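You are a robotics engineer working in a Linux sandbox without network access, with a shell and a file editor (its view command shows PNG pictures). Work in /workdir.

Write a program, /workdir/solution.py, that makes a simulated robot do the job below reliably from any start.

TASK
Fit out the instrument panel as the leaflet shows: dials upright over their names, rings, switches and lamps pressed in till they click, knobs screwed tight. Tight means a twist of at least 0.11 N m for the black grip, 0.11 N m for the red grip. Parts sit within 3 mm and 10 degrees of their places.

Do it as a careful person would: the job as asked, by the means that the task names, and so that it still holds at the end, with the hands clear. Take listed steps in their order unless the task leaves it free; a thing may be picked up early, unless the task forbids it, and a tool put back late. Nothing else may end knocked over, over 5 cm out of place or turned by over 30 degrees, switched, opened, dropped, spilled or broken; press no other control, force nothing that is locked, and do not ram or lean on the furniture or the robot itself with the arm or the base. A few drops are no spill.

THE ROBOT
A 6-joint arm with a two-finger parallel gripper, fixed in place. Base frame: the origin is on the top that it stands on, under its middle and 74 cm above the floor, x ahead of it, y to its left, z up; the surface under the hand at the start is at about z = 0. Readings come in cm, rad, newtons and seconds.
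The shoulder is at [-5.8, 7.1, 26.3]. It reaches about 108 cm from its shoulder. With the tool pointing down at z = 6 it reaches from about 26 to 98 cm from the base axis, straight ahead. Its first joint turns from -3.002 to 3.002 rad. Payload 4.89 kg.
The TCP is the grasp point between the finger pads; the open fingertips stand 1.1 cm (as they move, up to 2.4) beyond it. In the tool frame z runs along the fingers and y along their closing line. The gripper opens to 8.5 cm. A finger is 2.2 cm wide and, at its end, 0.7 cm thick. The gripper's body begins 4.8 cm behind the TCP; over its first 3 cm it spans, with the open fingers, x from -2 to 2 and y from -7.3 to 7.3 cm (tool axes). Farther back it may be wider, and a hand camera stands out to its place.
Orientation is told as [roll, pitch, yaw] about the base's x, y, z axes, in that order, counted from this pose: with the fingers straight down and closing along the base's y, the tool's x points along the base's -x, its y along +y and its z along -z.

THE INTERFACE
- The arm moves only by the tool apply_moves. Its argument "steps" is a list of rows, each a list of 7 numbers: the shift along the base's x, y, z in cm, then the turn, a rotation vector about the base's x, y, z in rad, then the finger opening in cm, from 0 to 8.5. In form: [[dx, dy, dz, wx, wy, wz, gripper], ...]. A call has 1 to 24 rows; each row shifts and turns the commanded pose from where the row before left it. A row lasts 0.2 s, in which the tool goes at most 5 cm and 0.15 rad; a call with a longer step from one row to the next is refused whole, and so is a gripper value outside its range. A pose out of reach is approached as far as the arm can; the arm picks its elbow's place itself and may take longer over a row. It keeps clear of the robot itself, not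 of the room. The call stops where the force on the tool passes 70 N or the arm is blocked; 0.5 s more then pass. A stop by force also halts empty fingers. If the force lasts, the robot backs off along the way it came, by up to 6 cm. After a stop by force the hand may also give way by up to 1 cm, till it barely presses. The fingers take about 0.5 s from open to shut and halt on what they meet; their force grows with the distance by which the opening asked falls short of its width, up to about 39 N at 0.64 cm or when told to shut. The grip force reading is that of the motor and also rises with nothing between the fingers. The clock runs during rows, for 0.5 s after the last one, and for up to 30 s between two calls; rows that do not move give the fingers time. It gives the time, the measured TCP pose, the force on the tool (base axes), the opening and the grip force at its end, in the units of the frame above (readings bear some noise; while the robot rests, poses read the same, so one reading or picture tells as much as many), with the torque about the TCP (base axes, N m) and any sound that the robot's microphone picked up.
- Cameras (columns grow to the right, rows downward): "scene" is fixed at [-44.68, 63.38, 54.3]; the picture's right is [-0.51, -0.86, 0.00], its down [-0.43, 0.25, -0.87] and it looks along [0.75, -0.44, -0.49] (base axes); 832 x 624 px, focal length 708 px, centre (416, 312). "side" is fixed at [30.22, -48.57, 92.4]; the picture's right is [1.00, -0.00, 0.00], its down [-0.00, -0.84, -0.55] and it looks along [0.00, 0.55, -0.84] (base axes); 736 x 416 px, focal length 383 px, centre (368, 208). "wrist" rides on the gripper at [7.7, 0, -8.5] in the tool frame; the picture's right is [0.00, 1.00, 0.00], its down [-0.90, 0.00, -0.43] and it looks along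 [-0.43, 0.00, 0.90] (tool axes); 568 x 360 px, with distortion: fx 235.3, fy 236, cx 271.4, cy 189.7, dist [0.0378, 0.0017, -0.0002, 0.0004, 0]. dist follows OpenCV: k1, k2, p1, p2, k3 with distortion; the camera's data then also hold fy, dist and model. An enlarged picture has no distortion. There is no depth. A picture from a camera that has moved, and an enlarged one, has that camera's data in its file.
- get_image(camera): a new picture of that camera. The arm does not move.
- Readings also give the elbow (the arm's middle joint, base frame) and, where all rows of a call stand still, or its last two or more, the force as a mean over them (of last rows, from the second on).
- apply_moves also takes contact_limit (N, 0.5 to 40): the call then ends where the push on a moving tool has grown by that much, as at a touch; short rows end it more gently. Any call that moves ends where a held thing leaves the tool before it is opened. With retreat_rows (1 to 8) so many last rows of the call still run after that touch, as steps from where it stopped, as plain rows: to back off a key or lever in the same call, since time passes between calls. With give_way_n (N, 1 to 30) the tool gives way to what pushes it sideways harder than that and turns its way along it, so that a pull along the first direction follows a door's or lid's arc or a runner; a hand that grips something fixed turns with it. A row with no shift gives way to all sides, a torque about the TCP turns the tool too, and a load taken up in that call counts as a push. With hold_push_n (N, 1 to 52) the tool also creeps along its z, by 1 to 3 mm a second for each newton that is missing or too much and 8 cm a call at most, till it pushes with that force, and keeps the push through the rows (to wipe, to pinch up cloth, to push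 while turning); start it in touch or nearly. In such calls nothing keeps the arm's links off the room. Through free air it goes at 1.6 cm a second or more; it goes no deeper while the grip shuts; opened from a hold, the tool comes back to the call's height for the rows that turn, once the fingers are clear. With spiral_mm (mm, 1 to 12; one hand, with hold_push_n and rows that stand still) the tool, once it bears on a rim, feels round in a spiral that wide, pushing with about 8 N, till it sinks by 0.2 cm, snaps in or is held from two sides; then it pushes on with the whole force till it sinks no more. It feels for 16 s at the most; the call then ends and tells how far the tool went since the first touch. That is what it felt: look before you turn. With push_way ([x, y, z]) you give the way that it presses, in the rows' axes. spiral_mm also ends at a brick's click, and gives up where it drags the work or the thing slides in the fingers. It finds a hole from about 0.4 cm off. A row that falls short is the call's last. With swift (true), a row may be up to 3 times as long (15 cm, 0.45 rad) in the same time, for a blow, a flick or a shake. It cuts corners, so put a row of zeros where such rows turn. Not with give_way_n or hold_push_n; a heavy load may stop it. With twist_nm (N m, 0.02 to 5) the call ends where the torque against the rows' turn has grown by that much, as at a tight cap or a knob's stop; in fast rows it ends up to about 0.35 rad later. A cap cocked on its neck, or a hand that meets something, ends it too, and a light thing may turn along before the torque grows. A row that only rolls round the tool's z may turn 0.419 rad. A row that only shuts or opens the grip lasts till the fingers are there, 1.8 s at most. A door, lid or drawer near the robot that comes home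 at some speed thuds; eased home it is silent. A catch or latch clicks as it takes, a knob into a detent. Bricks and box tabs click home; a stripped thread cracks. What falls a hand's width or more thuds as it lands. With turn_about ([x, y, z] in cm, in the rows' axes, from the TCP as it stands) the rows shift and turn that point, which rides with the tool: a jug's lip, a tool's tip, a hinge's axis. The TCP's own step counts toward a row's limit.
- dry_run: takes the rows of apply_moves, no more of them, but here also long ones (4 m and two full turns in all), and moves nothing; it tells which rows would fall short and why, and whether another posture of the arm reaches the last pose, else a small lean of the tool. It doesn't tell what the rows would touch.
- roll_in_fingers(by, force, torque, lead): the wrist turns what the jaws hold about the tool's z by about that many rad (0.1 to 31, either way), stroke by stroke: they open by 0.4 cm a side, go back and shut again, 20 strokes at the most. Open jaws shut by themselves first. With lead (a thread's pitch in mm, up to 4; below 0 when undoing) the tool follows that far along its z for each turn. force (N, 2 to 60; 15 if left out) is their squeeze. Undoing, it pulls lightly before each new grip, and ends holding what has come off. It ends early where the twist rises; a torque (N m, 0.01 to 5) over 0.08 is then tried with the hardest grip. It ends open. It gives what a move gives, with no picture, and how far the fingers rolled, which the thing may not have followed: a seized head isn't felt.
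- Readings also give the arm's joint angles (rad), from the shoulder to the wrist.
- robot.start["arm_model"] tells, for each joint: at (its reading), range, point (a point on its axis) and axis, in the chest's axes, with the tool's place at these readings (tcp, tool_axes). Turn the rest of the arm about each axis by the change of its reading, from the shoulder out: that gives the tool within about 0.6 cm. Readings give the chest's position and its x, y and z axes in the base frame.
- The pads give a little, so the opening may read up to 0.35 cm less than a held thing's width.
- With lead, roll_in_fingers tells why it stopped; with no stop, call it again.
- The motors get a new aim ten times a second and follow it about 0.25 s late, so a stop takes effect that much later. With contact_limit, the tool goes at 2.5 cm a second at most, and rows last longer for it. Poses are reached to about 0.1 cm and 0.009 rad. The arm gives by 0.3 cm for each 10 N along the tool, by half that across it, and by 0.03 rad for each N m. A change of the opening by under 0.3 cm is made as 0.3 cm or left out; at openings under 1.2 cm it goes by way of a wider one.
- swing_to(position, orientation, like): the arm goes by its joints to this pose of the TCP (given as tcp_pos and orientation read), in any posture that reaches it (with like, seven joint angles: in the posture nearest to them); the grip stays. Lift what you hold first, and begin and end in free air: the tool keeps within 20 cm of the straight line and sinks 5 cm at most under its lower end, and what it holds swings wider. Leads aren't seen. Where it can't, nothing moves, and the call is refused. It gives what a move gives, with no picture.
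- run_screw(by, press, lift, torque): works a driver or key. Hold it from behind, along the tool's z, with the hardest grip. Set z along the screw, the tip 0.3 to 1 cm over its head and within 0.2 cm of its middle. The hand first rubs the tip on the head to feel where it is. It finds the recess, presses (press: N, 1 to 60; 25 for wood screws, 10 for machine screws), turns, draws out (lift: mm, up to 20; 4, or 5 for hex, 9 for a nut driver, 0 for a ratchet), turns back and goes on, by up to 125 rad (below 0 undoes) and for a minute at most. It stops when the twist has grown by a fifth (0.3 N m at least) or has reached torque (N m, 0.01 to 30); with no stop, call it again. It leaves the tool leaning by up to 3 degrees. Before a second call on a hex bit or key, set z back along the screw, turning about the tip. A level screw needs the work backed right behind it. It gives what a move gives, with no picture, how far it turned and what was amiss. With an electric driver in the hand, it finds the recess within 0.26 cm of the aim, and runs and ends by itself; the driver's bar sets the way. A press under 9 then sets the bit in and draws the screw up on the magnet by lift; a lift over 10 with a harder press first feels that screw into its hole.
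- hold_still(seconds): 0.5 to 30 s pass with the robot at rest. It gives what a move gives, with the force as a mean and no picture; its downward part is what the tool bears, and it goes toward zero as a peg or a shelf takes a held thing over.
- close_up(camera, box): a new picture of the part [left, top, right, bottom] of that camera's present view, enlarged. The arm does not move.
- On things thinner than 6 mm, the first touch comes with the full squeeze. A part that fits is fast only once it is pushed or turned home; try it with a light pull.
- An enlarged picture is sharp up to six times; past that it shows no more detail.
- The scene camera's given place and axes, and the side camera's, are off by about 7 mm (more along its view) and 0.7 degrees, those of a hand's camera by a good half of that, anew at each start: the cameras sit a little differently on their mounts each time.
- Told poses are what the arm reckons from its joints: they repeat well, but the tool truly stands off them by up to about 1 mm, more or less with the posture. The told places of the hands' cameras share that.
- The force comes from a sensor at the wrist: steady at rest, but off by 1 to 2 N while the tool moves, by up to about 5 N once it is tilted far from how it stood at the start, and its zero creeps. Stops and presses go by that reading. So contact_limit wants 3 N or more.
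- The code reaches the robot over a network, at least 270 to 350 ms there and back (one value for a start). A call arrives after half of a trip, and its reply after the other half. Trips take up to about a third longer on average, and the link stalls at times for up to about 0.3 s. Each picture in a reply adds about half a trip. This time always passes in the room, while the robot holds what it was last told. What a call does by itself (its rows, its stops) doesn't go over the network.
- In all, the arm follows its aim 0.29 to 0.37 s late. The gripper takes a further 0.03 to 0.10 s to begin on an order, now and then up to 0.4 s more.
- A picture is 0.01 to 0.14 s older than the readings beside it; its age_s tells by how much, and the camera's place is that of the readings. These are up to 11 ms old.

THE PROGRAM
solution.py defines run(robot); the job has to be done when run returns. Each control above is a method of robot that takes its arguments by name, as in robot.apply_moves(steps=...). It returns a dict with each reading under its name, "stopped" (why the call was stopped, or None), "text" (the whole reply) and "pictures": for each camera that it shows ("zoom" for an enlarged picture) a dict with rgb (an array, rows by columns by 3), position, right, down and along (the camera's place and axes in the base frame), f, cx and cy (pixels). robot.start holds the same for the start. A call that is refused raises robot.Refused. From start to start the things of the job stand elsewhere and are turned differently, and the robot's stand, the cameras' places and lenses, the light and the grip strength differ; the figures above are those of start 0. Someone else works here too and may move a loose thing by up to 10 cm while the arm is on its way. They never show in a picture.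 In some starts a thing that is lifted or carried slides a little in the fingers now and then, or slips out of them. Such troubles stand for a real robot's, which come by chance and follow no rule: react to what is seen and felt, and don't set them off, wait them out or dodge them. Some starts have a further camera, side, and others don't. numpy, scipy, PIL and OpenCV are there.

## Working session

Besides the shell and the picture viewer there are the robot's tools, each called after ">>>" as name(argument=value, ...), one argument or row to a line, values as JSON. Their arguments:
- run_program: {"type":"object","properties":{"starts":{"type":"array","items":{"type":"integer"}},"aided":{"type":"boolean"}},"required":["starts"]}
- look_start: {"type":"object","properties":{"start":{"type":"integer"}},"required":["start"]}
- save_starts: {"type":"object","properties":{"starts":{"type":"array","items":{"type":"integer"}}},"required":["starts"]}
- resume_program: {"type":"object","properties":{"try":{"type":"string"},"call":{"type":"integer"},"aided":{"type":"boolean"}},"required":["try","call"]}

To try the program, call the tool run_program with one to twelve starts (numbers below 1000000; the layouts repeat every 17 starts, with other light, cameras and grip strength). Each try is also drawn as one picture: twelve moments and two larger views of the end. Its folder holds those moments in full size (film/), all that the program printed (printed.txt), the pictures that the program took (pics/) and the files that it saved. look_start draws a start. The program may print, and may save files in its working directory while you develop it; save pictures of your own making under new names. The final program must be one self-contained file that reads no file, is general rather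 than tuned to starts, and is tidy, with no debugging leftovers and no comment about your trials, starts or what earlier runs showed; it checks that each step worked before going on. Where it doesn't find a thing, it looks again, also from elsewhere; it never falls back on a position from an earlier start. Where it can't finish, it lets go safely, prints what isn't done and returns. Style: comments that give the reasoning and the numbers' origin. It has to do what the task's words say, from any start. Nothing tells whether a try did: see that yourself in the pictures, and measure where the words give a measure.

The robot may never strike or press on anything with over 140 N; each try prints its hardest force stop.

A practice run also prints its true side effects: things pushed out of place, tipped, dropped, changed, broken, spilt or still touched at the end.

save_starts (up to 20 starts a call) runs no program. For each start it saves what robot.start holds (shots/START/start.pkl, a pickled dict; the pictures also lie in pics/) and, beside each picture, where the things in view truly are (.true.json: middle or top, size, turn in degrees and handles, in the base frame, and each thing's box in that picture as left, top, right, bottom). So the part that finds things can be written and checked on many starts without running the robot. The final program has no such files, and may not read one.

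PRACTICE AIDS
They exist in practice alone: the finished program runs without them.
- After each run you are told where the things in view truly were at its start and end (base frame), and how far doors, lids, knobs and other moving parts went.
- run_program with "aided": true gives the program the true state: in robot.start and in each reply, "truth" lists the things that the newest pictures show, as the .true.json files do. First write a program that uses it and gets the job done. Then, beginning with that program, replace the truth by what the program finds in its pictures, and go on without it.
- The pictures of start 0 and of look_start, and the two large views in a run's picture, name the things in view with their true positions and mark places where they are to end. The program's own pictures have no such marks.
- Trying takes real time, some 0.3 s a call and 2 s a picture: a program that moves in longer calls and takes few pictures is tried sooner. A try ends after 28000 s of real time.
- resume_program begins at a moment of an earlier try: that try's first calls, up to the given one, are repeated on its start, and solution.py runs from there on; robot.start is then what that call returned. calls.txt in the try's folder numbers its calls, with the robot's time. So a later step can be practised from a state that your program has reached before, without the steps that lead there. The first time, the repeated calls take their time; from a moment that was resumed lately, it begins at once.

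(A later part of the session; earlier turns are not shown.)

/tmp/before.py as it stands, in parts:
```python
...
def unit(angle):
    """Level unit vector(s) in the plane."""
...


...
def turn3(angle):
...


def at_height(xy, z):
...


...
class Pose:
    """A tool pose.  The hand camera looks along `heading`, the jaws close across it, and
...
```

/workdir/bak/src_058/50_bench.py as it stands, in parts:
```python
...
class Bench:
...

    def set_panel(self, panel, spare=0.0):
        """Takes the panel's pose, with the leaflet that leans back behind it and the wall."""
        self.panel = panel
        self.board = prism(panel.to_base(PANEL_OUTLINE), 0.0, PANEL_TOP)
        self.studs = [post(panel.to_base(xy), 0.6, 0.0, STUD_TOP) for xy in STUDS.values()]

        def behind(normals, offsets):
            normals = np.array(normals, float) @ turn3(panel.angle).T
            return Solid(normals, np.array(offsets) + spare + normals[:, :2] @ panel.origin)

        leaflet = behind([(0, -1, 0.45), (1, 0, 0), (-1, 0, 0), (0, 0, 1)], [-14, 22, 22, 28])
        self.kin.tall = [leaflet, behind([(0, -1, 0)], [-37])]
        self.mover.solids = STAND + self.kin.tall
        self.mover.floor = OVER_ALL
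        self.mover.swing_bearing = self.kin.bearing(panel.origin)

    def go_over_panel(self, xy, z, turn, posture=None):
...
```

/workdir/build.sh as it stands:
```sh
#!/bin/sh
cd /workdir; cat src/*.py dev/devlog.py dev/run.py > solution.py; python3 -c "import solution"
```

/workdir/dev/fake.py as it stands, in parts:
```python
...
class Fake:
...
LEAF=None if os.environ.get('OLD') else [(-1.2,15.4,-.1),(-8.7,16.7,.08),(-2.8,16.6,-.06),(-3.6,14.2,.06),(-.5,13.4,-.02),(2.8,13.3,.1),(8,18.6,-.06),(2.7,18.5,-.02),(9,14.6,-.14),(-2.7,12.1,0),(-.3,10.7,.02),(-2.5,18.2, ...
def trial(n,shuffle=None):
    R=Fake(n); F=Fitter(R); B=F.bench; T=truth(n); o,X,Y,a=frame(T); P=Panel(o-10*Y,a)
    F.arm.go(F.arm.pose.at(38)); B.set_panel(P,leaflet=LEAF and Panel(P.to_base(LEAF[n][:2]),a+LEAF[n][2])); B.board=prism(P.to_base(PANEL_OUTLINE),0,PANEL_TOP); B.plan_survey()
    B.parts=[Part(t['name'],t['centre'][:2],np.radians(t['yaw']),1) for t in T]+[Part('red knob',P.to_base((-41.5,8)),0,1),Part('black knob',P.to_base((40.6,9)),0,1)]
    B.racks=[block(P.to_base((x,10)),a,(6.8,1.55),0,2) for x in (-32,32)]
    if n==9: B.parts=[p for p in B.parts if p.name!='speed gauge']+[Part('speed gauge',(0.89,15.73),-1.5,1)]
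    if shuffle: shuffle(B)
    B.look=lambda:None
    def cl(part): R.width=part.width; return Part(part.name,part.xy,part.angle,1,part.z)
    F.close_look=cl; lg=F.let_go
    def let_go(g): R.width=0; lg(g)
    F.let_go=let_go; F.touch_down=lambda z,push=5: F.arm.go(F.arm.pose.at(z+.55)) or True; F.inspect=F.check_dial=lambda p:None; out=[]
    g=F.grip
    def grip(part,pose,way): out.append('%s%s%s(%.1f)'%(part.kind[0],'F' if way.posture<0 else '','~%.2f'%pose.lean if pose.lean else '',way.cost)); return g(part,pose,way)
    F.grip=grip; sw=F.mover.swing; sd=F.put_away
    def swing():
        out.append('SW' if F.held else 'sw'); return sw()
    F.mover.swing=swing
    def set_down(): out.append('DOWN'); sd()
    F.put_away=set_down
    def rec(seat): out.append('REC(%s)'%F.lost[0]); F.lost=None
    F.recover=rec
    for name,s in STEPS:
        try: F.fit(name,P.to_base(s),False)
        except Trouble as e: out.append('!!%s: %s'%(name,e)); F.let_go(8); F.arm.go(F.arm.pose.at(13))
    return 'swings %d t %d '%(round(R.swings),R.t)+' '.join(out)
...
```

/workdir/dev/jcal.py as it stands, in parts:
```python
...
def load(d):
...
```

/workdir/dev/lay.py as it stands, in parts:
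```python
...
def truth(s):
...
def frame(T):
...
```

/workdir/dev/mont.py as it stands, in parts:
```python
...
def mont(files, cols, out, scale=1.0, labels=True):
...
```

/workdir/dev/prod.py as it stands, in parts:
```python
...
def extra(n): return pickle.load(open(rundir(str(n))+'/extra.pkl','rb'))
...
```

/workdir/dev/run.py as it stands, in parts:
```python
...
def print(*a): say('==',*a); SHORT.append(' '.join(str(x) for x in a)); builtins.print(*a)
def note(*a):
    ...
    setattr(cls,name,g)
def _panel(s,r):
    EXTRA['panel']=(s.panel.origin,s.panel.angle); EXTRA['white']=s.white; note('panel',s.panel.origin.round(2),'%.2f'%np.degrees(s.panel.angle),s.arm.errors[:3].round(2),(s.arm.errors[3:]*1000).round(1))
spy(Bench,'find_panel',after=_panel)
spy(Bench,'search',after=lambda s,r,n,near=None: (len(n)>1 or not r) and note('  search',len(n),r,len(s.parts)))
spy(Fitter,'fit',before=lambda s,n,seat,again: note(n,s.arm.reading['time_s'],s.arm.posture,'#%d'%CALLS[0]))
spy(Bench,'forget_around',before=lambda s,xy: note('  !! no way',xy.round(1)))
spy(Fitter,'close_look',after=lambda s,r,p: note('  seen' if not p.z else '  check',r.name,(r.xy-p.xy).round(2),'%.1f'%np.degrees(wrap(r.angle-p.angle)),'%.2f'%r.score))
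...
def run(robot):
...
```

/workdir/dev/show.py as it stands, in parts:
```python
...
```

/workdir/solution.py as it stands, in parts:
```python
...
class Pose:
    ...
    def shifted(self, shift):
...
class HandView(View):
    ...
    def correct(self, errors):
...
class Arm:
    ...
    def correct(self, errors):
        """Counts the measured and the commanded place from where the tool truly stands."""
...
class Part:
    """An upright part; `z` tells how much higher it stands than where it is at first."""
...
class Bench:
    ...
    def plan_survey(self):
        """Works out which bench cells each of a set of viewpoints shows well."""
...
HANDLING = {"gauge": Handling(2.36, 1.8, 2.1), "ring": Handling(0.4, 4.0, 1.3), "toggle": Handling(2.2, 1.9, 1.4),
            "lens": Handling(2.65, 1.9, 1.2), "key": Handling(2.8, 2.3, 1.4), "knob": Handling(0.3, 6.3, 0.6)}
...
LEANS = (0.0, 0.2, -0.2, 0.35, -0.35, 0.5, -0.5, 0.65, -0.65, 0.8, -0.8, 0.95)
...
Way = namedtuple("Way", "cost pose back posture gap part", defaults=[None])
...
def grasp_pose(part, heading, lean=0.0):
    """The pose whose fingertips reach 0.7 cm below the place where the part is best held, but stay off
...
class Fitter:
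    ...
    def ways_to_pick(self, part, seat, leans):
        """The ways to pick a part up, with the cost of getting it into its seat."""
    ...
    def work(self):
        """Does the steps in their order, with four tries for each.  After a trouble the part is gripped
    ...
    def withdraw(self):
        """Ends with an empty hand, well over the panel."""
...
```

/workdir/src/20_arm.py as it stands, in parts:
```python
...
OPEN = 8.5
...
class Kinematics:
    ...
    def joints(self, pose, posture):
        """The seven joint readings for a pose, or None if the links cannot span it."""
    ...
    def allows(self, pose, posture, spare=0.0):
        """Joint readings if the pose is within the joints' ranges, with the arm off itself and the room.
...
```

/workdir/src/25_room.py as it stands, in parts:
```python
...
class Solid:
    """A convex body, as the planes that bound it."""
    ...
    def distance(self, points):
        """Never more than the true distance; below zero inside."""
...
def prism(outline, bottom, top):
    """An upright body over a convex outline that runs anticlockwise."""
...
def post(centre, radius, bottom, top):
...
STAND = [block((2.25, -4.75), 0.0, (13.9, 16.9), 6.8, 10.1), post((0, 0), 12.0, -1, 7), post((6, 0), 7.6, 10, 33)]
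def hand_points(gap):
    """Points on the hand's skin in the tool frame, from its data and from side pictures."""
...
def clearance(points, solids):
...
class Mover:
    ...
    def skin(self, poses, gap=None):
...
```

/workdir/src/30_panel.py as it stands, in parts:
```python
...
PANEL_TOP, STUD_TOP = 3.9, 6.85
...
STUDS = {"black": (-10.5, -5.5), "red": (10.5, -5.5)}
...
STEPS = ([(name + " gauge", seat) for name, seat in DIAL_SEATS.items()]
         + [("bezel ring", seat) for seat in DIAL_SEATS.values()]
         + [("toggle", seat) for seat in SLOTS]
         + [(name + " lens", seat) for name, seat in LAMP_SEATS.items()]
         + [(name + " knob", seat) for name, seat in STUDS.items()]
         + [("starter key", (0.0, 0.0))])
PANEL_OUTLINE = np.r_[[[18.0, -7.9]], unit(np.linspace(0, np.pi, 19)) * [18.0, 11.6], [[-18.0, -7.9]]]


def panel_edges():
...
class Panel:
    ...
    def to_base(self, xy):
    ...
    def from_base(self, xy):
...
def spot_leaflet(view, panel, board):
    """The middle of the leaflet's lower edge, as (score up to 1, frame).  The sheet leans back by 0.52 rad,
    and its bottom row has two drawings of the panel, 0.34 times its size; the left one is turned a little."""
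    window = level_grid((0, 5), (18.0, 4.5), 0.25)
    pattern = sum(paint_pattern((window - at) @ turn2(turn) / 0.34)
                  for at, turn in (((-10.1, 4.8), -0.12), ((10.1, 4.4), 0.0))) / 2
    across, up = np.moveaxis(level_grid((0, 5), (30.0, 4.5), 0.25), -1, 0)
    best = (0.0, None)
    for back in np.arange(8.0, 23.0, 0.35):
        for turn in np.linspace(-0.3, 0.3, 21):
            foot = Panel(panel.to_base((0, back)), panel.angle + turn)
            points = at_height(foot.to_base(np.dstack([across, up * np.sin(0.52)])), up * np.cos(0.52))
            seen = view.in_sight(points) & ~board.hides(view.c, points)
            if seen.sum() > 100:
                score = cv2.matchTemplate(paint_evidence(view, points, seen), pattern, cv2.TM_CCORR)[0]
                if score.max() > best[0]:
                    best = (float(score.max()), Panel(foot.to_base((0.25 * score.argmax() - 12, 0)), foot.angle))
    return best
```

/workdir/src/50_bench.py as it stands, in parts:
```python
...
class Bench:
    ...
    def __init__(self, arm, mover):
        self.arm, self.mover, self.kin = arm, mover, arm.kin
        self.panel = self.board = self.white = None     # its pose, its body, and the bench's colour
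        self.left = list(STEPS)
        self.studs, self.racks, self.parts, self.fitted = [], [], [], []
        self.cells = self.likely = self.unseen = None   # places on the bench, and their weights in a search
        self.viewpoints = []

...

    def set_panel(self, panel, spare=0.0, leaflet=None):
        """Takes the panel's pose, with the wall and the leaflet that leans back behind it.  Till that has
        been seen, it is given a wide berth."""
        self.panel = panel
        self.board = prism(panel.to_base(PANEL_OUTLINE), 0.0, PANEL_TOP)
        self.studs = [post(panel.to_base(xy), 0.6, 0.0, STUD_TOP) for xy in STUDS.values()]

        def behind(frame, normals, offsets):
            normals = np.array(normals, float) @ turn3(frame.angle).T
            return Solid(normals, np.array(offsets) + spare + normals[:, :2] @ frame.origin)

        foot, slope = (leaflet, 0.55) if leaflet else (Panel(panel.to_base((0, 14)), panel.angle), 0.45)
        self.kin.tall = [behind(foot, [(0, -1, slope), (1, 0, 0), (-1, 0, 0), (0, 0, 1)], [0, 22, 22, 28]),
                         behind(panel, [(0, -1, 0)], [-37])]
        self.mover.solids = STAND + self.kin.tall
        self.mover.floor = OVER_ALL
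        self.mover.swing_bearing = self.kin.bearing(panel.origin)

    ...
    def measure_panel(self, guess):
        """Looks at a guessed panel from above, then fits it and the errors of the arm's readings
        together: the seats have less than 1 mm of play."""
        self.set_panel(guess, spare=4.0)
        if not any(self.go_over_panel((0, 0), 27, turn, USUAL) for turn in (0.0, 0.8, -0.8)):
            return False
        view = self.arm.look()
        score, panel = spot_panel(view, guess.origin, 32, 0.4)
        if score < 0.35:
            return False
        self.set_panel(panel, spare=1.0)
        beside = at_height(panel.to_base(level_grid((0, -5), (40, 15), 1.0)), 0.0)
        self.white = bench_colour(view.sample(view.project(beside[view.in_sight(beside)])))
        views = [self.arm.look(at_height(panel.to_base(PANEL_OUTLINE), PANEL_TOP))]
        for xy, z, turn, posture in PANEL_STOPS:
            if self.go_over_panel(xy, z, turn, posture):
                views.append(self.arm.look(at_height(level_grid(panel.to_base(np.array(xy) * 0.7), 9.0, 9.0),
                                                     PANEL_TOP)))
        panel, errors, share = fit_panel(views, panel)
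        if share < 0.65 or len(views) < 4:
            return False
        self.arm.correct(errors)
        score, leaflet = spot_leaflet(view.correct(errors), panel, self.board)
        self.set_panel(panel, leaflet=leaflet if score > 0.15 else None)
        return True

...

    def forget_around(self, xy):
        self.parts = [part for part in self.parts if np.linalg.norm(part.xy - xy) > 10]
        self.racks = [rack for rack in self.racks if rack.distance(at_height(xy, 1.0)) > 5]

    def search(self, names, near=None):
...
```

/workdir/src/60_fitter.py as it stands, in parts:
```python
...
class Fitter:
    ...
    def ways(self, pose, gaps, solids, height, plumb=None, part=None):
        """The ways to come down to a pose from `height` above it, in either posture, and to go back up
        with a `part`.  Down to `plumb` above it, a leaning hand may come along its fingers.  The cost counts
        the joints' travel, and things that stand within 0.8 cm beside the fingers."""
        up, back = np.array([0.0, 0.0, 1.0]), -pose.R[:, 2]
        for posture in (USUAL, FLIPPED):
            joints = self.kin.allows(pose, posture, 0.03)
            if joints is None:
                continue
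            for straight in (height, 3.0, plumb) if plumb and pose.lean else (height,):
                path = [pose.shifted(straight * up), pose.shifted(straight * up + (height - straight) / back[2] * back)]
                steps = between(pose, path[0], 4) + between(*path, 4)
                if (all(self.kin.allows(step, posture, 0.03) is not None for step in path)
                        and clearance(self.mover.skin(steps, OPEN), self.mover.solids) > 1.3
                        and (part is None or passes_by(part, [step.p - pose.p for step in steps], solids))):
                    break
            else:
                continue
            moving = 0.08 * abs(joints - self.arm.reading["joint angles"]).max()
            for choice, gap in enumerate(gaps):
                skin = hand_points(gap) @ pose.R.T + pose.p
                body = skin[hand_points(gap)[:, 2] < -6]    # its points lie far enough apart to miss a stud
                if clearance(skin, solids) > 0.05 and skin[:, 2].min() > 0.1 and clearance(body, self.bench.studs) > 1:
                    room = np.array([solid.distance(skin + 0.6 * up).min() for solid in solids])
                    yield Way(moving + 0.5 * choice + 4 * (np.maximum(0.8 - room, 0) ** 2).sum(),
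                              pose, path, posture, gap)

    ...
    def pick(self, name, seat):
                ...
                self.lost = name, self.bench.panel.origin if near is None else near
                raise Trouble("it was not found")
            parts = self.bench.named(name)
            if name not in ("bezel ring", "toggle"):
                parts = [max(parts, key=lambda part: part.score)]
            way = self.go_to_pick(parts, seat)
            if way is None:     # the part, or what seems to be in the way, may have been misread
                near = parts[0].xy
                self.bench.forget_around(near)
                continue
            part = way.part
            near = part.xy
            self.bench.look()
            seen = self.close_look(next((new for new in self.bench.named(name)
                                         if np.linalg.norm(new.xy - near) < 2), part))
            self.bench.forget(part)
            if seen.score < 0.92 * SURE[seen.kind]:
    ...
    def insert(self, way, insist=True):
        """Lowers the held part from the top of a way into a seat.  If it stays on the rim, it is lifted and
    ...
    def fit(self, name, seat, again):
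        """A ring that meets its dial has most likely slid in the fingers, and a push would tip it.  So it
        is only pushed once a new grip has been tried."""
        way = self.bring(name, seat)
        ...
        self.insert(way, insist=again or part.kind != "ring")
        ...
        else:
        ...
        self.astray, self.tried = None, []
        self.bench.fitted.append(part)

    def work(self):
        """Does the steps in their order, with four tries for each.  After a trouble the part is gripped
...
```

```bash
cd /workdir/dev && cat > leaf4.py <<'E'
import os; os.environ['OLD']='1'
import fake
from fake import *
LE=[(-1.2,15.4,-.1),(-8.7,16.7,.08),(-2.8,16.6,-.06),(-3.6,14.2,.06),(-.5,13.4,-.02),(2.8,13.3,.1),(8,18.6,-.06),(2.7,18.5,-.02),(9,14.6,-.14),(-2.7,12.1,0),(-.3,10.7,.02),(-2.5,18.2,0),(.8,14.5,.1),(-.3,11,0),(0,11.8,.22),(7.3,17.8,-.02),(-1.5,16.7,-.04)]
def sheet_dist(fr,pts):
    loc=np.c_[fr.from_base(pts),pts[:,2]]; u=loc[:,0]; s=loc[:,1]*np.sin(.52)+loc[:,2]*np.cos(.52); n=-loc[:,1]*np.cos(.52)+loc[:,2]*np.sin(.52)
    return np.sqrt(np.maximum(abs(u)-21,0)**2+np.maximum(np.maximum(s-30,-s),0)**2+n**2)
for n in map(int,sys.argv[1].split(',')):
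    T=truth(n); o,X,Y,a=frame(T); P=Panel(o-10*Y,a); fr=Panel(P.to_base(LE[n][:2]),a+LE[n][2]); rec=[]
    am=Fake.apply_moves
    def ap(s,steps,**k):
        p,R=s.p,s.R
        for r in steps:
            p=p+r[:3]; R=Rotation.from_rotvec(r[3:6]).as_matrix()@R
            pose=Pose(p,np.arctan2(-R[0,1],R[1,1]),np.arctan2(R[2,0],-R[2,2])); K=s.K; q=K.joints(pose,s.post)
            if q is None: continue
            out,side,up=turn3(q[0]).T; elbow=K.shoulder+K.upper*(out*np.sin(q[1])+up*np.cos(q[1])); fore=out*np.sin(q[1]+q[3])+up*np.cos(q[1]+q[3])
            w=elbow+K.fore*fore+np.r_[np.array([-3,2,8,K.offset])[:,None]*side,[-7*fore,-14*fore]]
            rec.append((sheet_dist(fr,w).min()-5.5,sheet_dist(fr,hand_points(r[6])@R.T+p).min(),*P.from_base(p),p[2],s.post))
        return am(s,steps,**k)
    Fake.apply_moves=ap
    trial(n); Fake.apply_moves=am; A=np.array(rec)
    print(n,'wrist',A[A[:,0].argmin()].round(1)[[0,2,3,4,5]],'hand',A[A[:,1].argmin()].round(1)[1:],flush=True)
E
export OMP_NUM_THREADS=1; timeout 560 python3 leaf4.py 0,1,2,3,4,5,6,7,8 > /tmp/old.txt 2>&1 & timeout 560 python3 leaf4.py 9,10,11,12,13,14,15,16 > /tmp/new.txt 2>&1; wait; cat /tmp/old.txt /tmp/new.txt
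```

```text
0 wrist [  7.7 -41.5   8.    2.6  -1. ] hand [ 5.6 27.5 10.   5.   1. ]
1 wrist [  2.2 -36.5   9.8   4.7  -1. ] hand [  4.2 -32.   10.2   4.7   1. ]
2 wrist [  6.1 -41.5   8.    2.6  -1. ] hand [  6.2 -17.5  10.4   4.4   1. ]
3 wrist [  3.  -41.2   8.    2.8   1. ] hand [  2.9 -27.5  10.    4.6   1. ]
4 wrist [ 3.9 13.7  0.4  6.5 -1. ] hand [ 4.4  4.3 22.7 29.9  1. ]
5 wrist [ 6.  -7.8  6.   6.2 -1. ] hand [3.7 0.  7.2 6.1 1. ]
6 wrist [ 7.6 17.3 10.4  2.3 -1. ] hand [ 5.6 27.5 10.   5.  -1. ]
7 wrist [ 10.7 -41.5   8.    2.6  -1. ] hand [ 6.7 27.5 10.   5.   1. ]
8 wrist [ 7.5 20.4  6.2  2.3 -1. ] hand [ 1.1 27.5 10.   5.   1. ]
9 wrist [  3.1 -41.5   8.    2.6  -1. ] hand [  2.5 -27.5  10.1   4.7   1. ]
10 wrist [  1.4 -41.2   7.9   2.8   1. ] hand [ 1.7 -0.1  7.2  6.4  1. ]
11 wrist [  8.2 -41.2   7.9   2.8   1. ] hand [ 5.5 16.4 11.6  2.3  1. ]
12 wrist [  5.2 -41.5   8.    2.6  -1. ] hand [ 4.5 -8.   6.3  6.4  1. ]
13 wrist [ 3.3 13.4  0.4  6.5 -1. ] hand [ 1.2 19.9  5.6  2.3 -1. ]
14 wrist [  0.5 -41.5   8.    2.6   1. ] hand [  1.6 -27.5  10.    5.5   1. ]
15 wrist [11.3 -0.   7.2  6.1 -1. ] hand [ 5.7 27.5 10.   5.   1. ]
16 wrist [  6.8 -41.5   8.    2.6  -1. ] hand [ 4.3 21.   7.7  2.3  1. ]
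```

```bash
cd /workdir && python3 - <<'E'
s=open('src/50_bench.py').read()
old=s[s.index('    def set_panel('):s.index('        self.mover.solids = STAND + self.kin.tall')]
new='''    def set_panel(self, panel, spare=0.0):
        """Takes the panel's pose, with the wall and the leaflet behind it, an A3 sheet that leans back.  Till
        that has been seen, it is taken to stand right behind the panel.  Both are grown by `spare`."""
        self.panel = panel
        self.board = prism(panel.to_base(PANEL_OUTLINE), 0.0, PANEL_TOP)
        self.studs = [post(panel.to_base(xy), 0.6, 0.0, STUD_TOP) for xy in STUDS.values()]

        def behind(frame, normals, offsets):
            normals = np.array(normals, float) @ turn3(frame.angle).T
            return Solid(normals, np.array(offsets) + spare + normals[:, :2] @ frame.origin)

        foot = self.leaflet or Panel(panel.to_base((0, 14)), panel.angle)
        slope, sizes = (np.tan(LEAFLET_LEAN), [0, 21, 21, 26.5]) if self.leaflet else (0.45, [0, 22, 22, 28])
        self.kin.tall = [behind(foot, [(0, -1, slope), (1, 0, 0), (-1, 0, 0), (0, 0, 1)], sizes),
                         behind(panel, [(0, -1, 0)], [-37])]
'''
s=s.replace(old,new)
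s=s.replace("""        self.set_panel(panel, leaflet=leaflet if score > 0.15 else None)
""","""        self.leaflet = leaflet if score > 0.15 else None
        self.set_panel(panel)
""")
s=s.replace("""        self.left = list(STEPS)
""","""        self.leaflet, self.left = None, list(STEPS)
""")
open('src/50_bench.py','w').write(s)
s=open('src/30_panel.py').read()
s=s.replace("""The middle of the leaflet's lower edge, as (score up to 1, frame).  The sheet leans back by 0.52 rad,
    and its bottom row has two drawings of the panel, 0.34 times its size; the left one is turned a little.""","""The middle of the leaflet's lower edge, as (score, frame); a good match scores about 0.35.  The sheet's
    bottom row has two drawings of the panel, 0.34 times its size; the left one is turned a little.""")
s=s.replace("""            points = at_height(foot.to_base(np.dstack([across, up * np.sin(0.52)])), up * np.cos(0.52))
""","""            points = at_height(foot.to_base(np.dstack([across, up * np.sin(LEAFLET_LEAN)])), up * np.cos(LEAFLET_LEAN))
""")
s=s.replace("""PANEL_OUTLINE = np.r_[[[18.0, -7.9]], unit(np.linspace(0, np.pi, 19)) * [18.0, 11.6], [[-18.0, -7.9]]]
""","""PANEL_OUTLINE = np.r_[[[18.0, -7.9]], unit(np.linspace(0, np.pi, 19)) * [18.0, 11.6], [[-18.0, -7.9]]]
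LEAFLET_LEAN = 0.52
""")
open('src/30_panel.py','w').write(s)
s=open('dev/fake.py').read()
s=s.replace("B.set_panel(P,leaflet=LEAF and Panel(P.to_base(LEAF[n][:2]),a+LEAF[n][2]));","e=RNG.normal(size=3)*[.5,.5,.025]; B.leaflet=LEAF and Panel(P.to_base(LEAF[n][:2]+e[:2]),a+LEAF[n][2]+e[2]); B.set_panel(P);")
s=s.replace("import os\n","import os\nRNG=np.random.default_rng()\n")
open('dev/fake.py','w').write(s)
E
cd dev; export OMP_NUM_THREADS=1;  timeout 560 python3 fake.py 1,3,4,5,8,8,8,8,9,10,10,10 > /tmp/old.txt 2>&1 & timeout 560 python3 fake.py 12,13,13,14,14,14,14,0,2,16,15,7 > /tmp/new.txt 2>&1; wait; cat /tmp/old.txt /tmp/new.txt | sed 's/([0-9.]*)//g'
```

```text
1 8s swings 5 t 602 g sw gF gF gF gF rF rF rF rF rF~-0.35 tF~0.20 tF~0.20 sw t~0.20 l sw lF kF sw k DOWN sw kF kF
3 7s swings 2 t 548 g g g g~-0.20 g r r r sw rF rF sw t t t~-0.35 l l k k~0.35 DOWN k k
4 9s swings 5 t 617 g g g g sw gF rF rF rF rF rF~0.35 tF~0.20 sw t~0.20 t~0.20 l sw lF kF sw k DOWN sw kF kF
5 9s swings 5 t 614 g g g g sw gF rF rF rF rF rF~0.20 tF~0.20 sw t~0.20 t~0.20 l sw lF kF sw k DOWN sw kF kF
8 9s swings 4 t 585 g g~-0.50 sw gF gF gF rF rF rF rF rF tF tF tF sw l l k DOWN sw kF kF sw k~0.50
8 9s swings 4 t 590 g g~-0.50 sw gF gF gF rF rF rF rF rF tF tF tF sw l l k DOWN sw kF kF sw k~0.95
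8 10s swings 4 t 659 g g~-0.50 sw gF gF gF rF rF rF rF rF tF tF tF sw l l k DOWN sw kF kF sw !!starter key: it was not found
8 11s swings 4 t 653 g g~-0.50 sw gF gF gF rF rF rF rF rF tF tF tF sw l l k DOWN sw kF kF sw !!starter key: it was not found
9 9s swings 3 t 573 g g~0.50 sw gF gF gF rF rF rF rF rF sw t~0.20 t~0.20 t~0.20 l l k DOWN sw kF kF kF
10 13s swings 2 t 561 g g g g~-0.20 g r r r~0.20 r~0.20 sw rF sw t t t~-0.35 l l k k~-0.35 DOWN k k
10 13s swings 2 t 561 g g g g~-0.20 g r r r~0.20 r~0.20 sw rF sw t t t~-0.35 l l k k~-0.35 DOWN k k
10 13s swings 2 t 560 g g g g~-0.20 g r r r~0.20 r~0.20 sw rF sw t t t~-0.35 l l k k~-0.35 DOWN k k
12 10s swings 1 t 548 g g~0.50 g g g r r r r r t~0.20 t~0.20 t~0.20 l l k DOWN sw kF kF kF
13 8s swings 5 t 617 g g g g sw gF rF rF rF rF rF~-0.50 tF~0.20 sw t~0.20 t~0.20 l sw lF kF sw k DOWN sw kF kF
13 8s swings 5 t 617 g g g g sw gF rF rF rF rF rF~-0.50 tF~0.20 sw t~0.20 t~0.20 l sw lF kF sw k DOWN sw kF kF
14 11s swings 2 t 642 g g g g g r r sw rF rF~0.20 rF~-0.50 sw t t~-0.20 !!toggle: it was not found REC(toggle) l l k k~-0.20 DOWN k k
14 9s swings 2 t 626 g g g g g r r sw rF rF~0.20 rF~-0.50 sw t t~-0.20 !!toggle: it was not found REC(toggle) l l k k~-0.20 DOWN k k
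14 8s swings 2 t 512 g g g g g r r sw rF rF~0.20 rF~-0.50 sw t t t~-0.20 l l k k k
14 8s swings 4 t 583 g g g g g r r sw rF rF~0.20 rF~-0.50 sw t t sw tF~0.80 lF lF kF sw k~0.20 DOWN k k
0 8s swings 3 t 562 g sw gF gF gF gF rF rF rF rF rF tF tF tF sw l l k DOWN sw kF kF kF
2 9s swings 3 t 562 g g sw gF gF gF rF rF rF rF rF tF tF tF sw l l k DOWN sw kF kF kF
16 9s swings 3 t 561 g g~-0.50 g g g r r r r sw rF tF tF tF sw l l k DOWN sw kF kF kF
15 8s swings 3 t 573 g sw gF gF gF gF rF rF rF rF rF tF tF tF sw l l k DOWN sw kF kF kF
7 8s swings 3 t 558 g g g g g r r r r sw rF tF tF tF sw l l k DOWN sw kF kF kF
```

```bash
cd /workdir && python3 - <<'E'
import sys,cv2,glob
sys.path.insert(0,'dev')
from mont import mont
ims=[]
for n in (8,14,1,10,9,5):
    for c in ('scene',):
        im=cv2.imread(f'shots/{n}/pics/000_{c}.png'); im=cv2.resize(im,None,fx=.66,fy=.66,interpolation=cv2.INTER_AREA); cv2.putText(im,str(n),(4,14),0,.5,(0,255,255),1); ims.append(im)
ims+= [cv2.imread('runs/059_start13012/pics/%s_wrist.png'%k) for k in ('388','385','115')]
mont(ims,3,'dev/m1.png')
E
```

```text
(no output)
```

View /workdir/dev/m1.png

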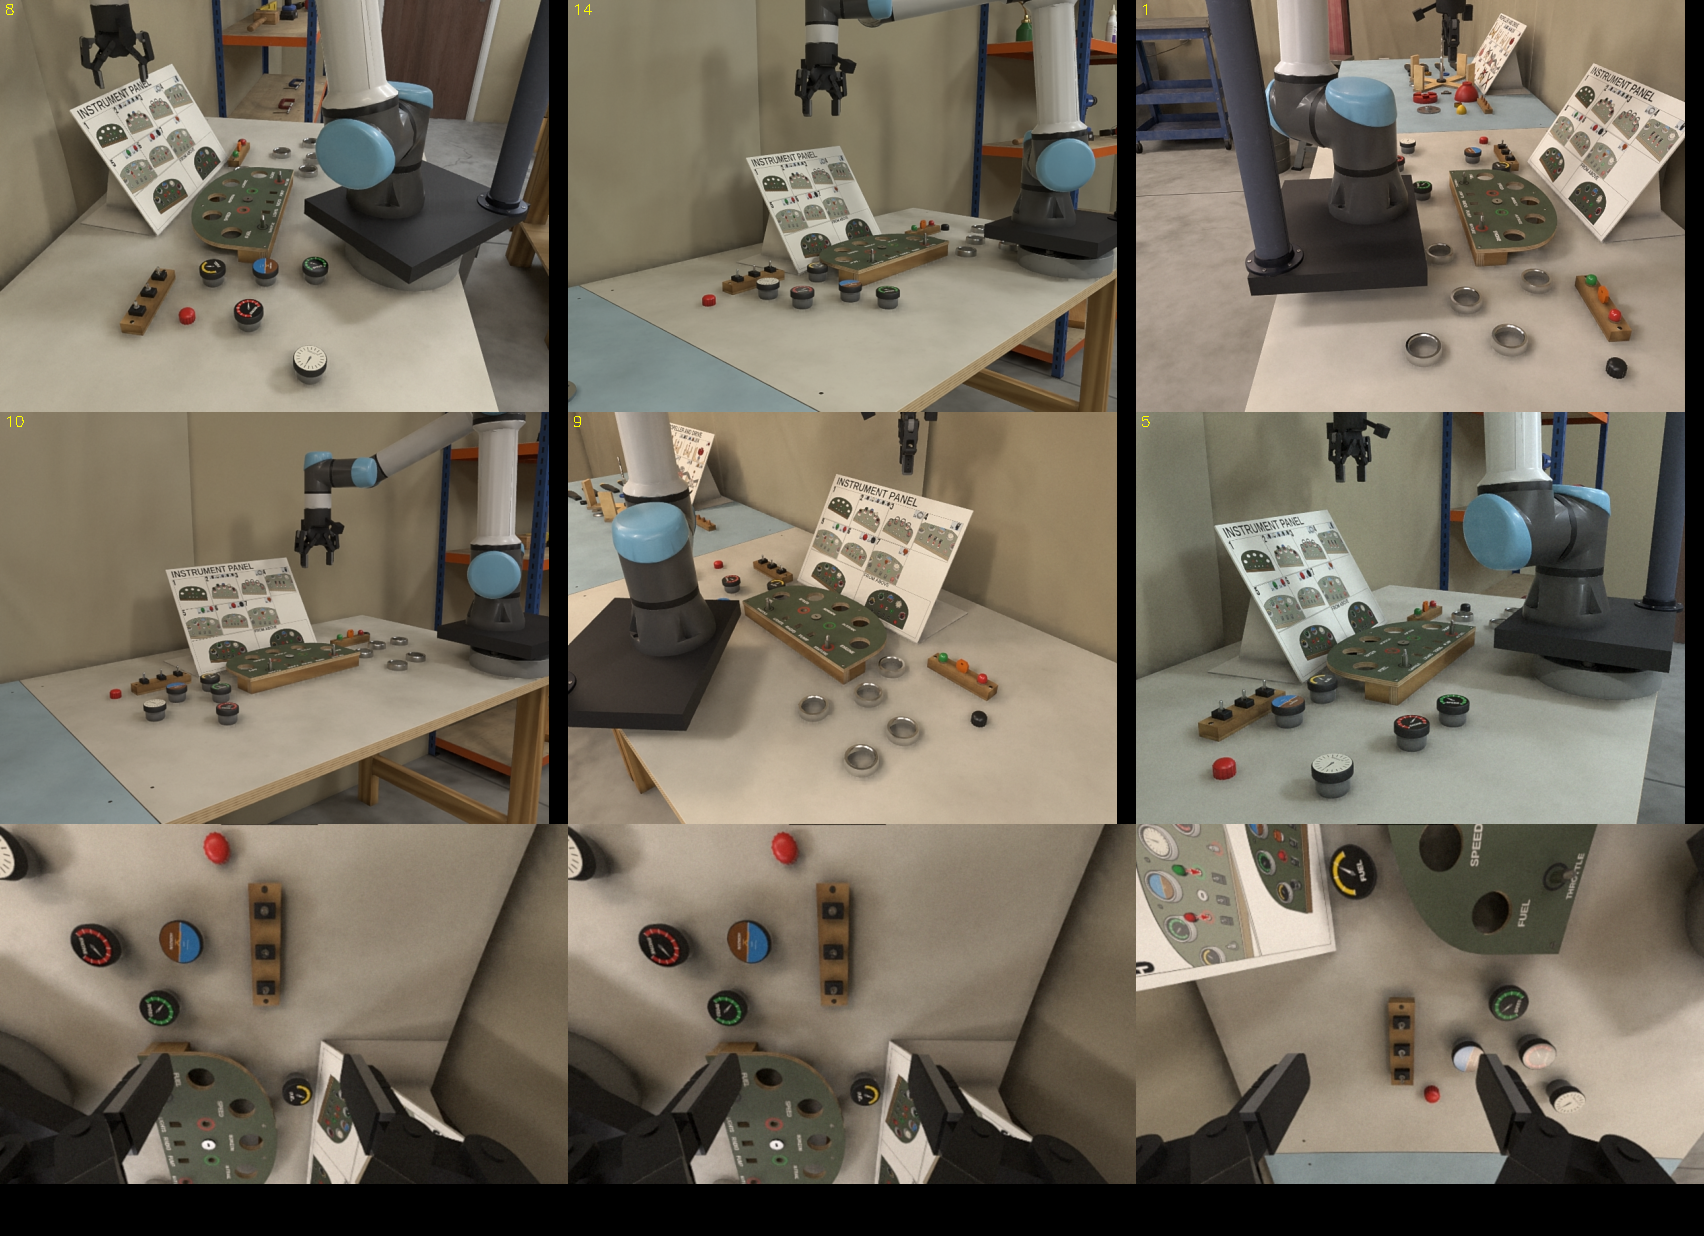

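```bash
cd /workdir && python3 - <<'E'
s=open('src/60_fitter.py').read()
s=s.replace("""                if (all(self.kin.allows(step, posture, 0.03) is not None for step in path)
                        and clearance(self.mover.skin(steps, OPEN), self.mover.solids) > 1.3
""","""                skin = np.r_[self.mover.skin(steps, gaps[0]), self.mover.skin(path[1:], OPEN)]
                if (all(self.kin.allows(step, posture, 0.03) is not None for step in path)
                        and clearance(skin, self.mover.solids) > 1.3
""")
open('src/60_fitter.py','w').write(s)
E
cd dev; export OMP_NUM_THREADS=1;  timeout 560 python3 fake.py 8,8,8,8,8,8,8,8,1,3,9,10 > /tmp/old.txt 2>&1 & timeout 560 python3 fake.py 14,14,14,14,14,14,14,14,12,13,4,5 > /tmp/new.txt 2>&1; wait; cat /tmp/old.txt /tmp/new.txt | sed 's/([0-9.]*)//g'
```

```text
8 10s swings 3 t 567 g g~-0.50 sw gF gF gF rF rF rF rF rF tF tF tF sw l l k DOWN sw kF kF kF
8 10s swings 3 t 567 g g~-0.50 sw gF gF gF rF rF rF rF rF tF tF tF sw l l k DOWN sw kF kF kF
8 10s swings 3 t 567 g g~-0.50 sw gF gF gF rF rF rF rF rF tF tF tF sw l l k DOWN sw kF kF kF
8 10s swings 3 t 567 g g~-0.50 sw gF gF gF rF rF rF rF rF tF tF tF sw l l k DOWN sw kF kF kF
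8 10s swings 3 t 567 g g~-0.50 sw gF gF gF rF rF rF rF rF tF tF tF sw l l k DOWN sw kF kF kF
8 10s swings 3 t 571 g g~-0.50 sw gF gF gF rF rF rF rF rF tF tF tF sw l l k DOWN sw kF kF kF
8 10s swings 3 t 571 g g~-0.50 sw gF gF gF rF rF rF rF rF tF tF tF sw l l k DOWN sw kF kF kF
8 10s swings 3 t 567 g g~-0.50 sw gF gF gF rF rF rF rF rF tF tF tF sw l l k DOWN sw kF kF kF
1 9s swings 5 t 600 g sw gF gF gF gF rF rF rF rF rF~-0.35 tF~0.20 tF~0.20 sw t~0.20 l sw lF kF sw k DOWN sw kF kF
3 7s swings 2 t 548 g g g g~-0.20 g r r r sw rF rF sw t t t~-0.35 l l k k~0.35 DOWN k k
9 10s swings 3 t 574 g g~0.50 sw gF gF gF rF rF rF rF rF sw t~0.20 t~0.20 t~0.20 l l k DOWN sw kF kF kF
10 14s swings 2 t 561 g g g g~-0.20 g r r r~0.20 r~0.20 sw rF sw t t t~-0.35 l l k k~-0.35 DOWN k k
14 9s swings 2 t 551 g g g g g r r sw rF rF~0.20 rF~-0.50 sw t t t l l k k~-0.20 DOWN k k
14 9s swings 2 t 551 g g g g g r r sw rF rF~0.20 rF~-0.50 sw t t t l l k k~-0.20 DOWN k k
14 9s swings 2 t 557 g g g g g r r sw rF rF~0.20 rF~-0.50 sw t t t~-0.20 l l k k~-0.35 DOWN k k
14 10s swings 2 t 557 g g g g g r r sw rF rF~0.20 rF~-0.50 sw t t t~-0.20 l l k k~-0.20 DOWN k k
14 9s swings 2 t 551 g g g g g r r sw rF rF~0.20 rF~-0.50 sw t t t l l k k~-0.20 DOWN k k
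14 9s swings 2 t 551 g g g g g r r sw rF rF~0.20 rF~-0.50 sw t t t l l k k~-0.20 DOWN k k
14 8s swings 2 t 507 g g g g g r r sw rF rF~0.20 rF~-0.50 sw t t t l l k k k
14 10s swings 2 t 557 g g g g g r r sw rF rF~0.20 rF~-0.50 sw t t t~-0.20 l l k k~-0.20 DOWN k k
12 11s swings 1 t 548 g g~0.50 g g g r r r r r t~0.20 t~0.20 t~0.20 l l k DOWN sw kF kF kF
13 9s swings 5 t 616 g g g g sw gF rF rF rF rF rF~-0.50 tF~0.20 sw t~0.20 t~0.20 l sw lF kF sw k DOWN sw kF kF
4 10s swings 5 t 617 g g g g sw gF rF rF rF rF rF~0.35 tF~0.20 sw t~0.20 t~0.20 l sw lF kF sw k DOWN sw kF kF
5 10s swings 5 t 614 g g g g sw gF rF rF rF rF rF~0.20 tF~0.20 sw t~0.20 t~0.20 l sw lF kF sw k DOWN sw kF kF
```

```bash
cd /workdir && python3 - <<'E'
s=open('src/50_bench.py').read()
s=s.replace("""    def forget_around(self, xy):
        self.parts = [part for part in self.parts if np.linalg.norm(part.xy - xy) > 10]
        self.racks = [rack for rack in self.racks if rack.distance(at_height(xy, 1.0)) > 5]
""","""    def doubt(self, xy):
        \"\"\"Forgets what stands round a place, and gives up most of the margin kept to the leaflet.\"\"\"
        self.parts = [part for part in self.parts if np.linalg.norm(part.xy - xy) > 10]
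        self.racks = [rack for rack in self.racks if rack.distance(at_height(xy, 1.0)) > 5]
        self.set_panel(self.panel, spare=-0.9)
""")
open('src/50_bench.py','w').write(s)
s=open('src/60_fitter.py').read()
s=s.replace("self.bench.forget_around(near)","self.bench.doubt(near)")
s=s.replace("""        self.bench.fitted.append(part)
""","""        self.bench.fitted.append(part)
        self.bench.set_panel(self.bench.panel)      # with the full margin again
""")
open('src/60_fitter.py','w').write(s)
s=open('dev/run.py').read()
s=s.replace("'forget_around'","'doubt'")
s=s.replace("def _panel(s,r):\n","def _panel(s,r):\n    note('leaflet',s.leaflet and (s.panel.from_base(s.leaflet.origin).round(1),round(s.leaflet.angle-s.panel.angle,2)))\n")
open('dev/run.py','w').write(s)
E
./build.sh; awk 'length>120' src/*.py
```

```text
(no output)
```

>>> resume_program(
  try="059_start13012",
  call=83,
)

```text
start 13012: the program ran to its end; ended at 1605 s after 630 calls; force stops 0; side effects: none; picture: runs/062_start13012/film.png
truly, at the start (base frame, cm): fuel gauge middle [25.4, 35.5, 1.7], turned -33.0 degrees; speed gauge middle [10.5, 31.1, 1.7], turned -50.0 degrees; horizon gauge middle [7.5, 40.2, 1.7], turned -56.0 degrees; altitude gauge middle [-10.0, 34.3, 1.7], turned -2.0 degrees; engine gauge middle [0.9, 32.8, 1.7], turned -48.0 degrees; starter key middle [60.5, 1.1, 2.6], turned -45.0 degrees; bezel ring middle [34.1, -6.7, 0.8], turned -53.0 degrees; bezel ring middle [42.4, -11.2, 0.8], turned -27.0 degrees; bezel ring middle [50.2, -24.9, 0.8], turned -28.0 degrees; bezel ring middle [47.1, 1.1, 0.8], turned -44.0 degrees; bezel ring middle [58.9, -6.5, 0.8], turned -59.0 degrees; toggle middle [12.0, 49.5, 2.6], turned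 -45.0 degrees; toggle middle [15.2, 46.3, 2.6], turned -45.0 degrees; toggle middle [18.4, 43.1, 2.6], turned -45.0 degrees; red lens middle [63.6, -2.1, 2.4], turned -45.0 degrees; green lens middle [57.3, 4.2, 2.4], turned -45.0 degrees
truly, at the end (base frame, cm): fuel gauge middle [21.2, 26.5, 3.5], turned -45.0 degrees; speed gauge middle [29.5, 26.4, 3.5], turned -45.0 degrees; horizon gauge middle [35.8, 21.7, 3.5], turned -48.0 degrees; altitude gauge middle [40.6, 15.3, 3.5], turned -45.0 degrees; engine gauge middle [40.6, 7.0, 3.5], turned -48.0 degrees; starter key middle [30.8, 16.6, 4.9], turned -45.0 degrees; bezel ring middle [40.6, 7.1, 4.8], turned -23.0 degrees; bezel ring middle [35.9, 21.7, 4.8], turned -12.0 degrees; bezel ring middle [40.5, 15.3, 4.8], turned 47.0 degrees; bezel ring middle [21.2, 26.4, 4.8], turned -29.0 degrees; bezel ring middle [29.5, 26.4, 4.8], turned 31.0 degrees; toggle middle [27.2, 13.1, 4.5], turned -45.0 degrees; toggle middle [30.4, 9.9, 4.5], turned -45.0 degrees; toggle middle [24.0, 16.3, 4.5], turned -45.0 degrees; red lens middle [27.6, 19.8, 4.3], turned -45.0 degrees; green lens middle [33.9, 13.4, 4.3], turned -82.0 degrees
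The panel is fitted out.
```

```bash
cd /workdir && head -40 runs/062_start13012/short.txt; grep -n '!!' runs/062_start13012/short.txt; python3 dev/show.py 62:13012 4 420 9-24
```

```text
  swing True 
leaflet (array([ 3. , 18.1]), 0.0)
panel [30.83 16.57] 314.84 [ 0.65 -0.03  0.15] [ 1.1  1.7 -4.1  1.9 -2.4 -1.1  0.1]
  swing True 
  search 18 True 18
fuel gauge 257.1 1 #56
  seen fuel gauge [0.05 0.  ] 0.5 0.96
  in 0.01 [0.02 0.07]  
  check fuel gauge [-0.09  0.05] 0.3 0.96
speed gauge 299.9 1 #81
  seen speed gauge [0.   0.05] -0.1 0.92
  in -0.05 [0.05 0.03]  
  check speed gauge [0.   0.05] 0.1 0.97
horizon gauge 340.2 1 #105
  seen horizon gauge [0. 0.] -0.0 0.96
  in 0.23 [0.04 0.06]  
  check horizon gauge [-0.09  0.09] -3.2 0.98
altitude gauge 379.1 1 #128
  seen altitude gauge [0.   0.05] -0.1 0.92
  in 0.00 [0.04 0.01]  
  check altitude gauge [0.05 0.  ] 6.2 0.71
  !! fit it sits askew
altitude gauge 422.2 1 #152
  in -0.01 [ 0.05 -0.01]  
  check altitude gauge [0.09 0.  ] 0.3 0.67
engine gauge 459.3 1 #171
  seen engine gauge [0. 0.] -0.1 0.92
  in -0.02 [-0.04 -0.01]  
  check engine gauge [-0.05  0.  ] -2.6 0.97
bezel ring 501.6 1 #195
  seen bezel ring [ 0.   -0.01] 0.0 0.44
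  in 0.15 [ 0.03 -0.02]  
  check fuel gauge [-0.05  0.05] -0.0 0.97
  pressed 24
bezel ring 557.3 1 #227
  seen bezel ring [-0.01 -0.05] 0.0 0.45
  in 0.17 [-0.03  0.03]  
  check speed gauge [0. 0.] 0.2 0.96
  pressed 37
bezel ring 614.9 1 #260
22:  !! fit it sits askew
```

View /workdir/dev/m1.png

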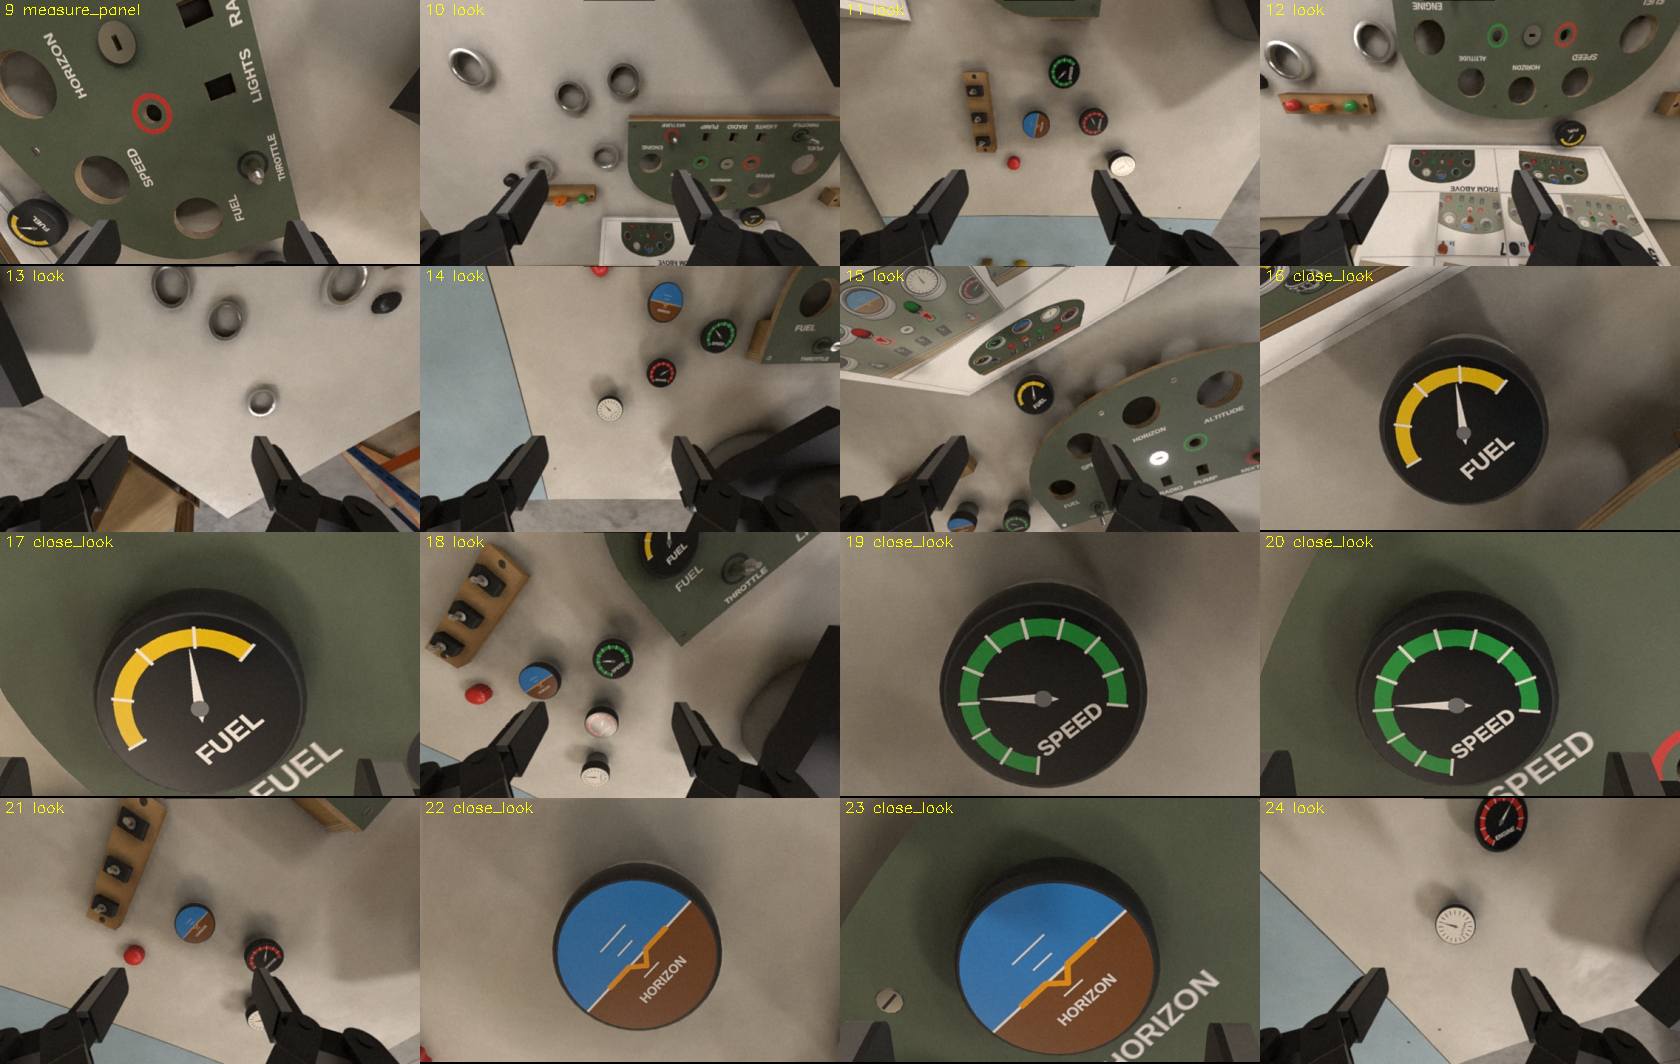

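```bash
cd /workdir && python3 - <<'E'
import pickle,glob,numpy as np
d='runs/060_start13010'
L=pickle.load(open(d+'/log.pkl','rb')); X=pickle.load(open(d+'/extra.pkl','rb'))
src=''.join(open(f).read() for f in sorted(glob.glob('/workdir/src/*.py')))+open('/workdir/dev/devlog.py').read()
src+='''
def run(robot):
    robot.start["pictures"]=robot.get_image(camera="wrist")["pictures"]
    f=Fitter(robot); b=f.bench; arm=f.arm
    arm.correct(np.array(%r)); b.white=np.array(%r); b.set_panel(Panel(%r,%r)); b.plan_survey()
    b.left=list(STEPS[9:11])
    b.fitted=[Part(n,b.panel.to_base(xy),b.panel.angle,1.0,HANDLING[n.split()[-1]].rise) for n,xy in STEPS[:9]]
    top=arm.pose; back=-top.R[:,2]
    g0=grasp_pose(Part("bezel ring",(0,0),0,.5),top.heading,top.lean)
    p=top.p-(top.p[2]-g0.p[2]-.5)/back[2]*back-[0,0,.5]; pose=Pose(p,top.heading,top.lean)
    part=Part("bezel ring",p[:2]-g0.p[:2],0,.5); print("ring was at",part.xy.round(1))
    print("ways now",[(round(w.cost,1),round(w.pose.heading,2),w.pose.lean,w.posture,round(w.back[0].p[2]-w.pose.p[2],1)) for w in sorted(f.ways_to_pick(part,b.panel.to_base(STEPS[9][1]),LEANS),key=lambda w:w.cost)[:4]])
    f.held=part; f.taken=Way(0,pose,[pose.shifted([0,0,.5]),top],arm.posture,part.width+1.3)
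    f.mover.load=(part.body-p)@pose.R; arm.gap=part.width-1.0
    try: f.work()
    except Trouble as t: print("Stopped",t)
    finally: f.withdraw(); print("left",b.wanted)
'''%(L[40]['errors'].tolist(),np.array(X['white']).tolist(),X['panel'][0].tolist(),float(X['panel'][1]))
src+=open('/workdir/dev/run.py').read()
open('/workdir/solution.py','w').write(src)
E
python3 -c "import solution"
```

```text
(no output)
```

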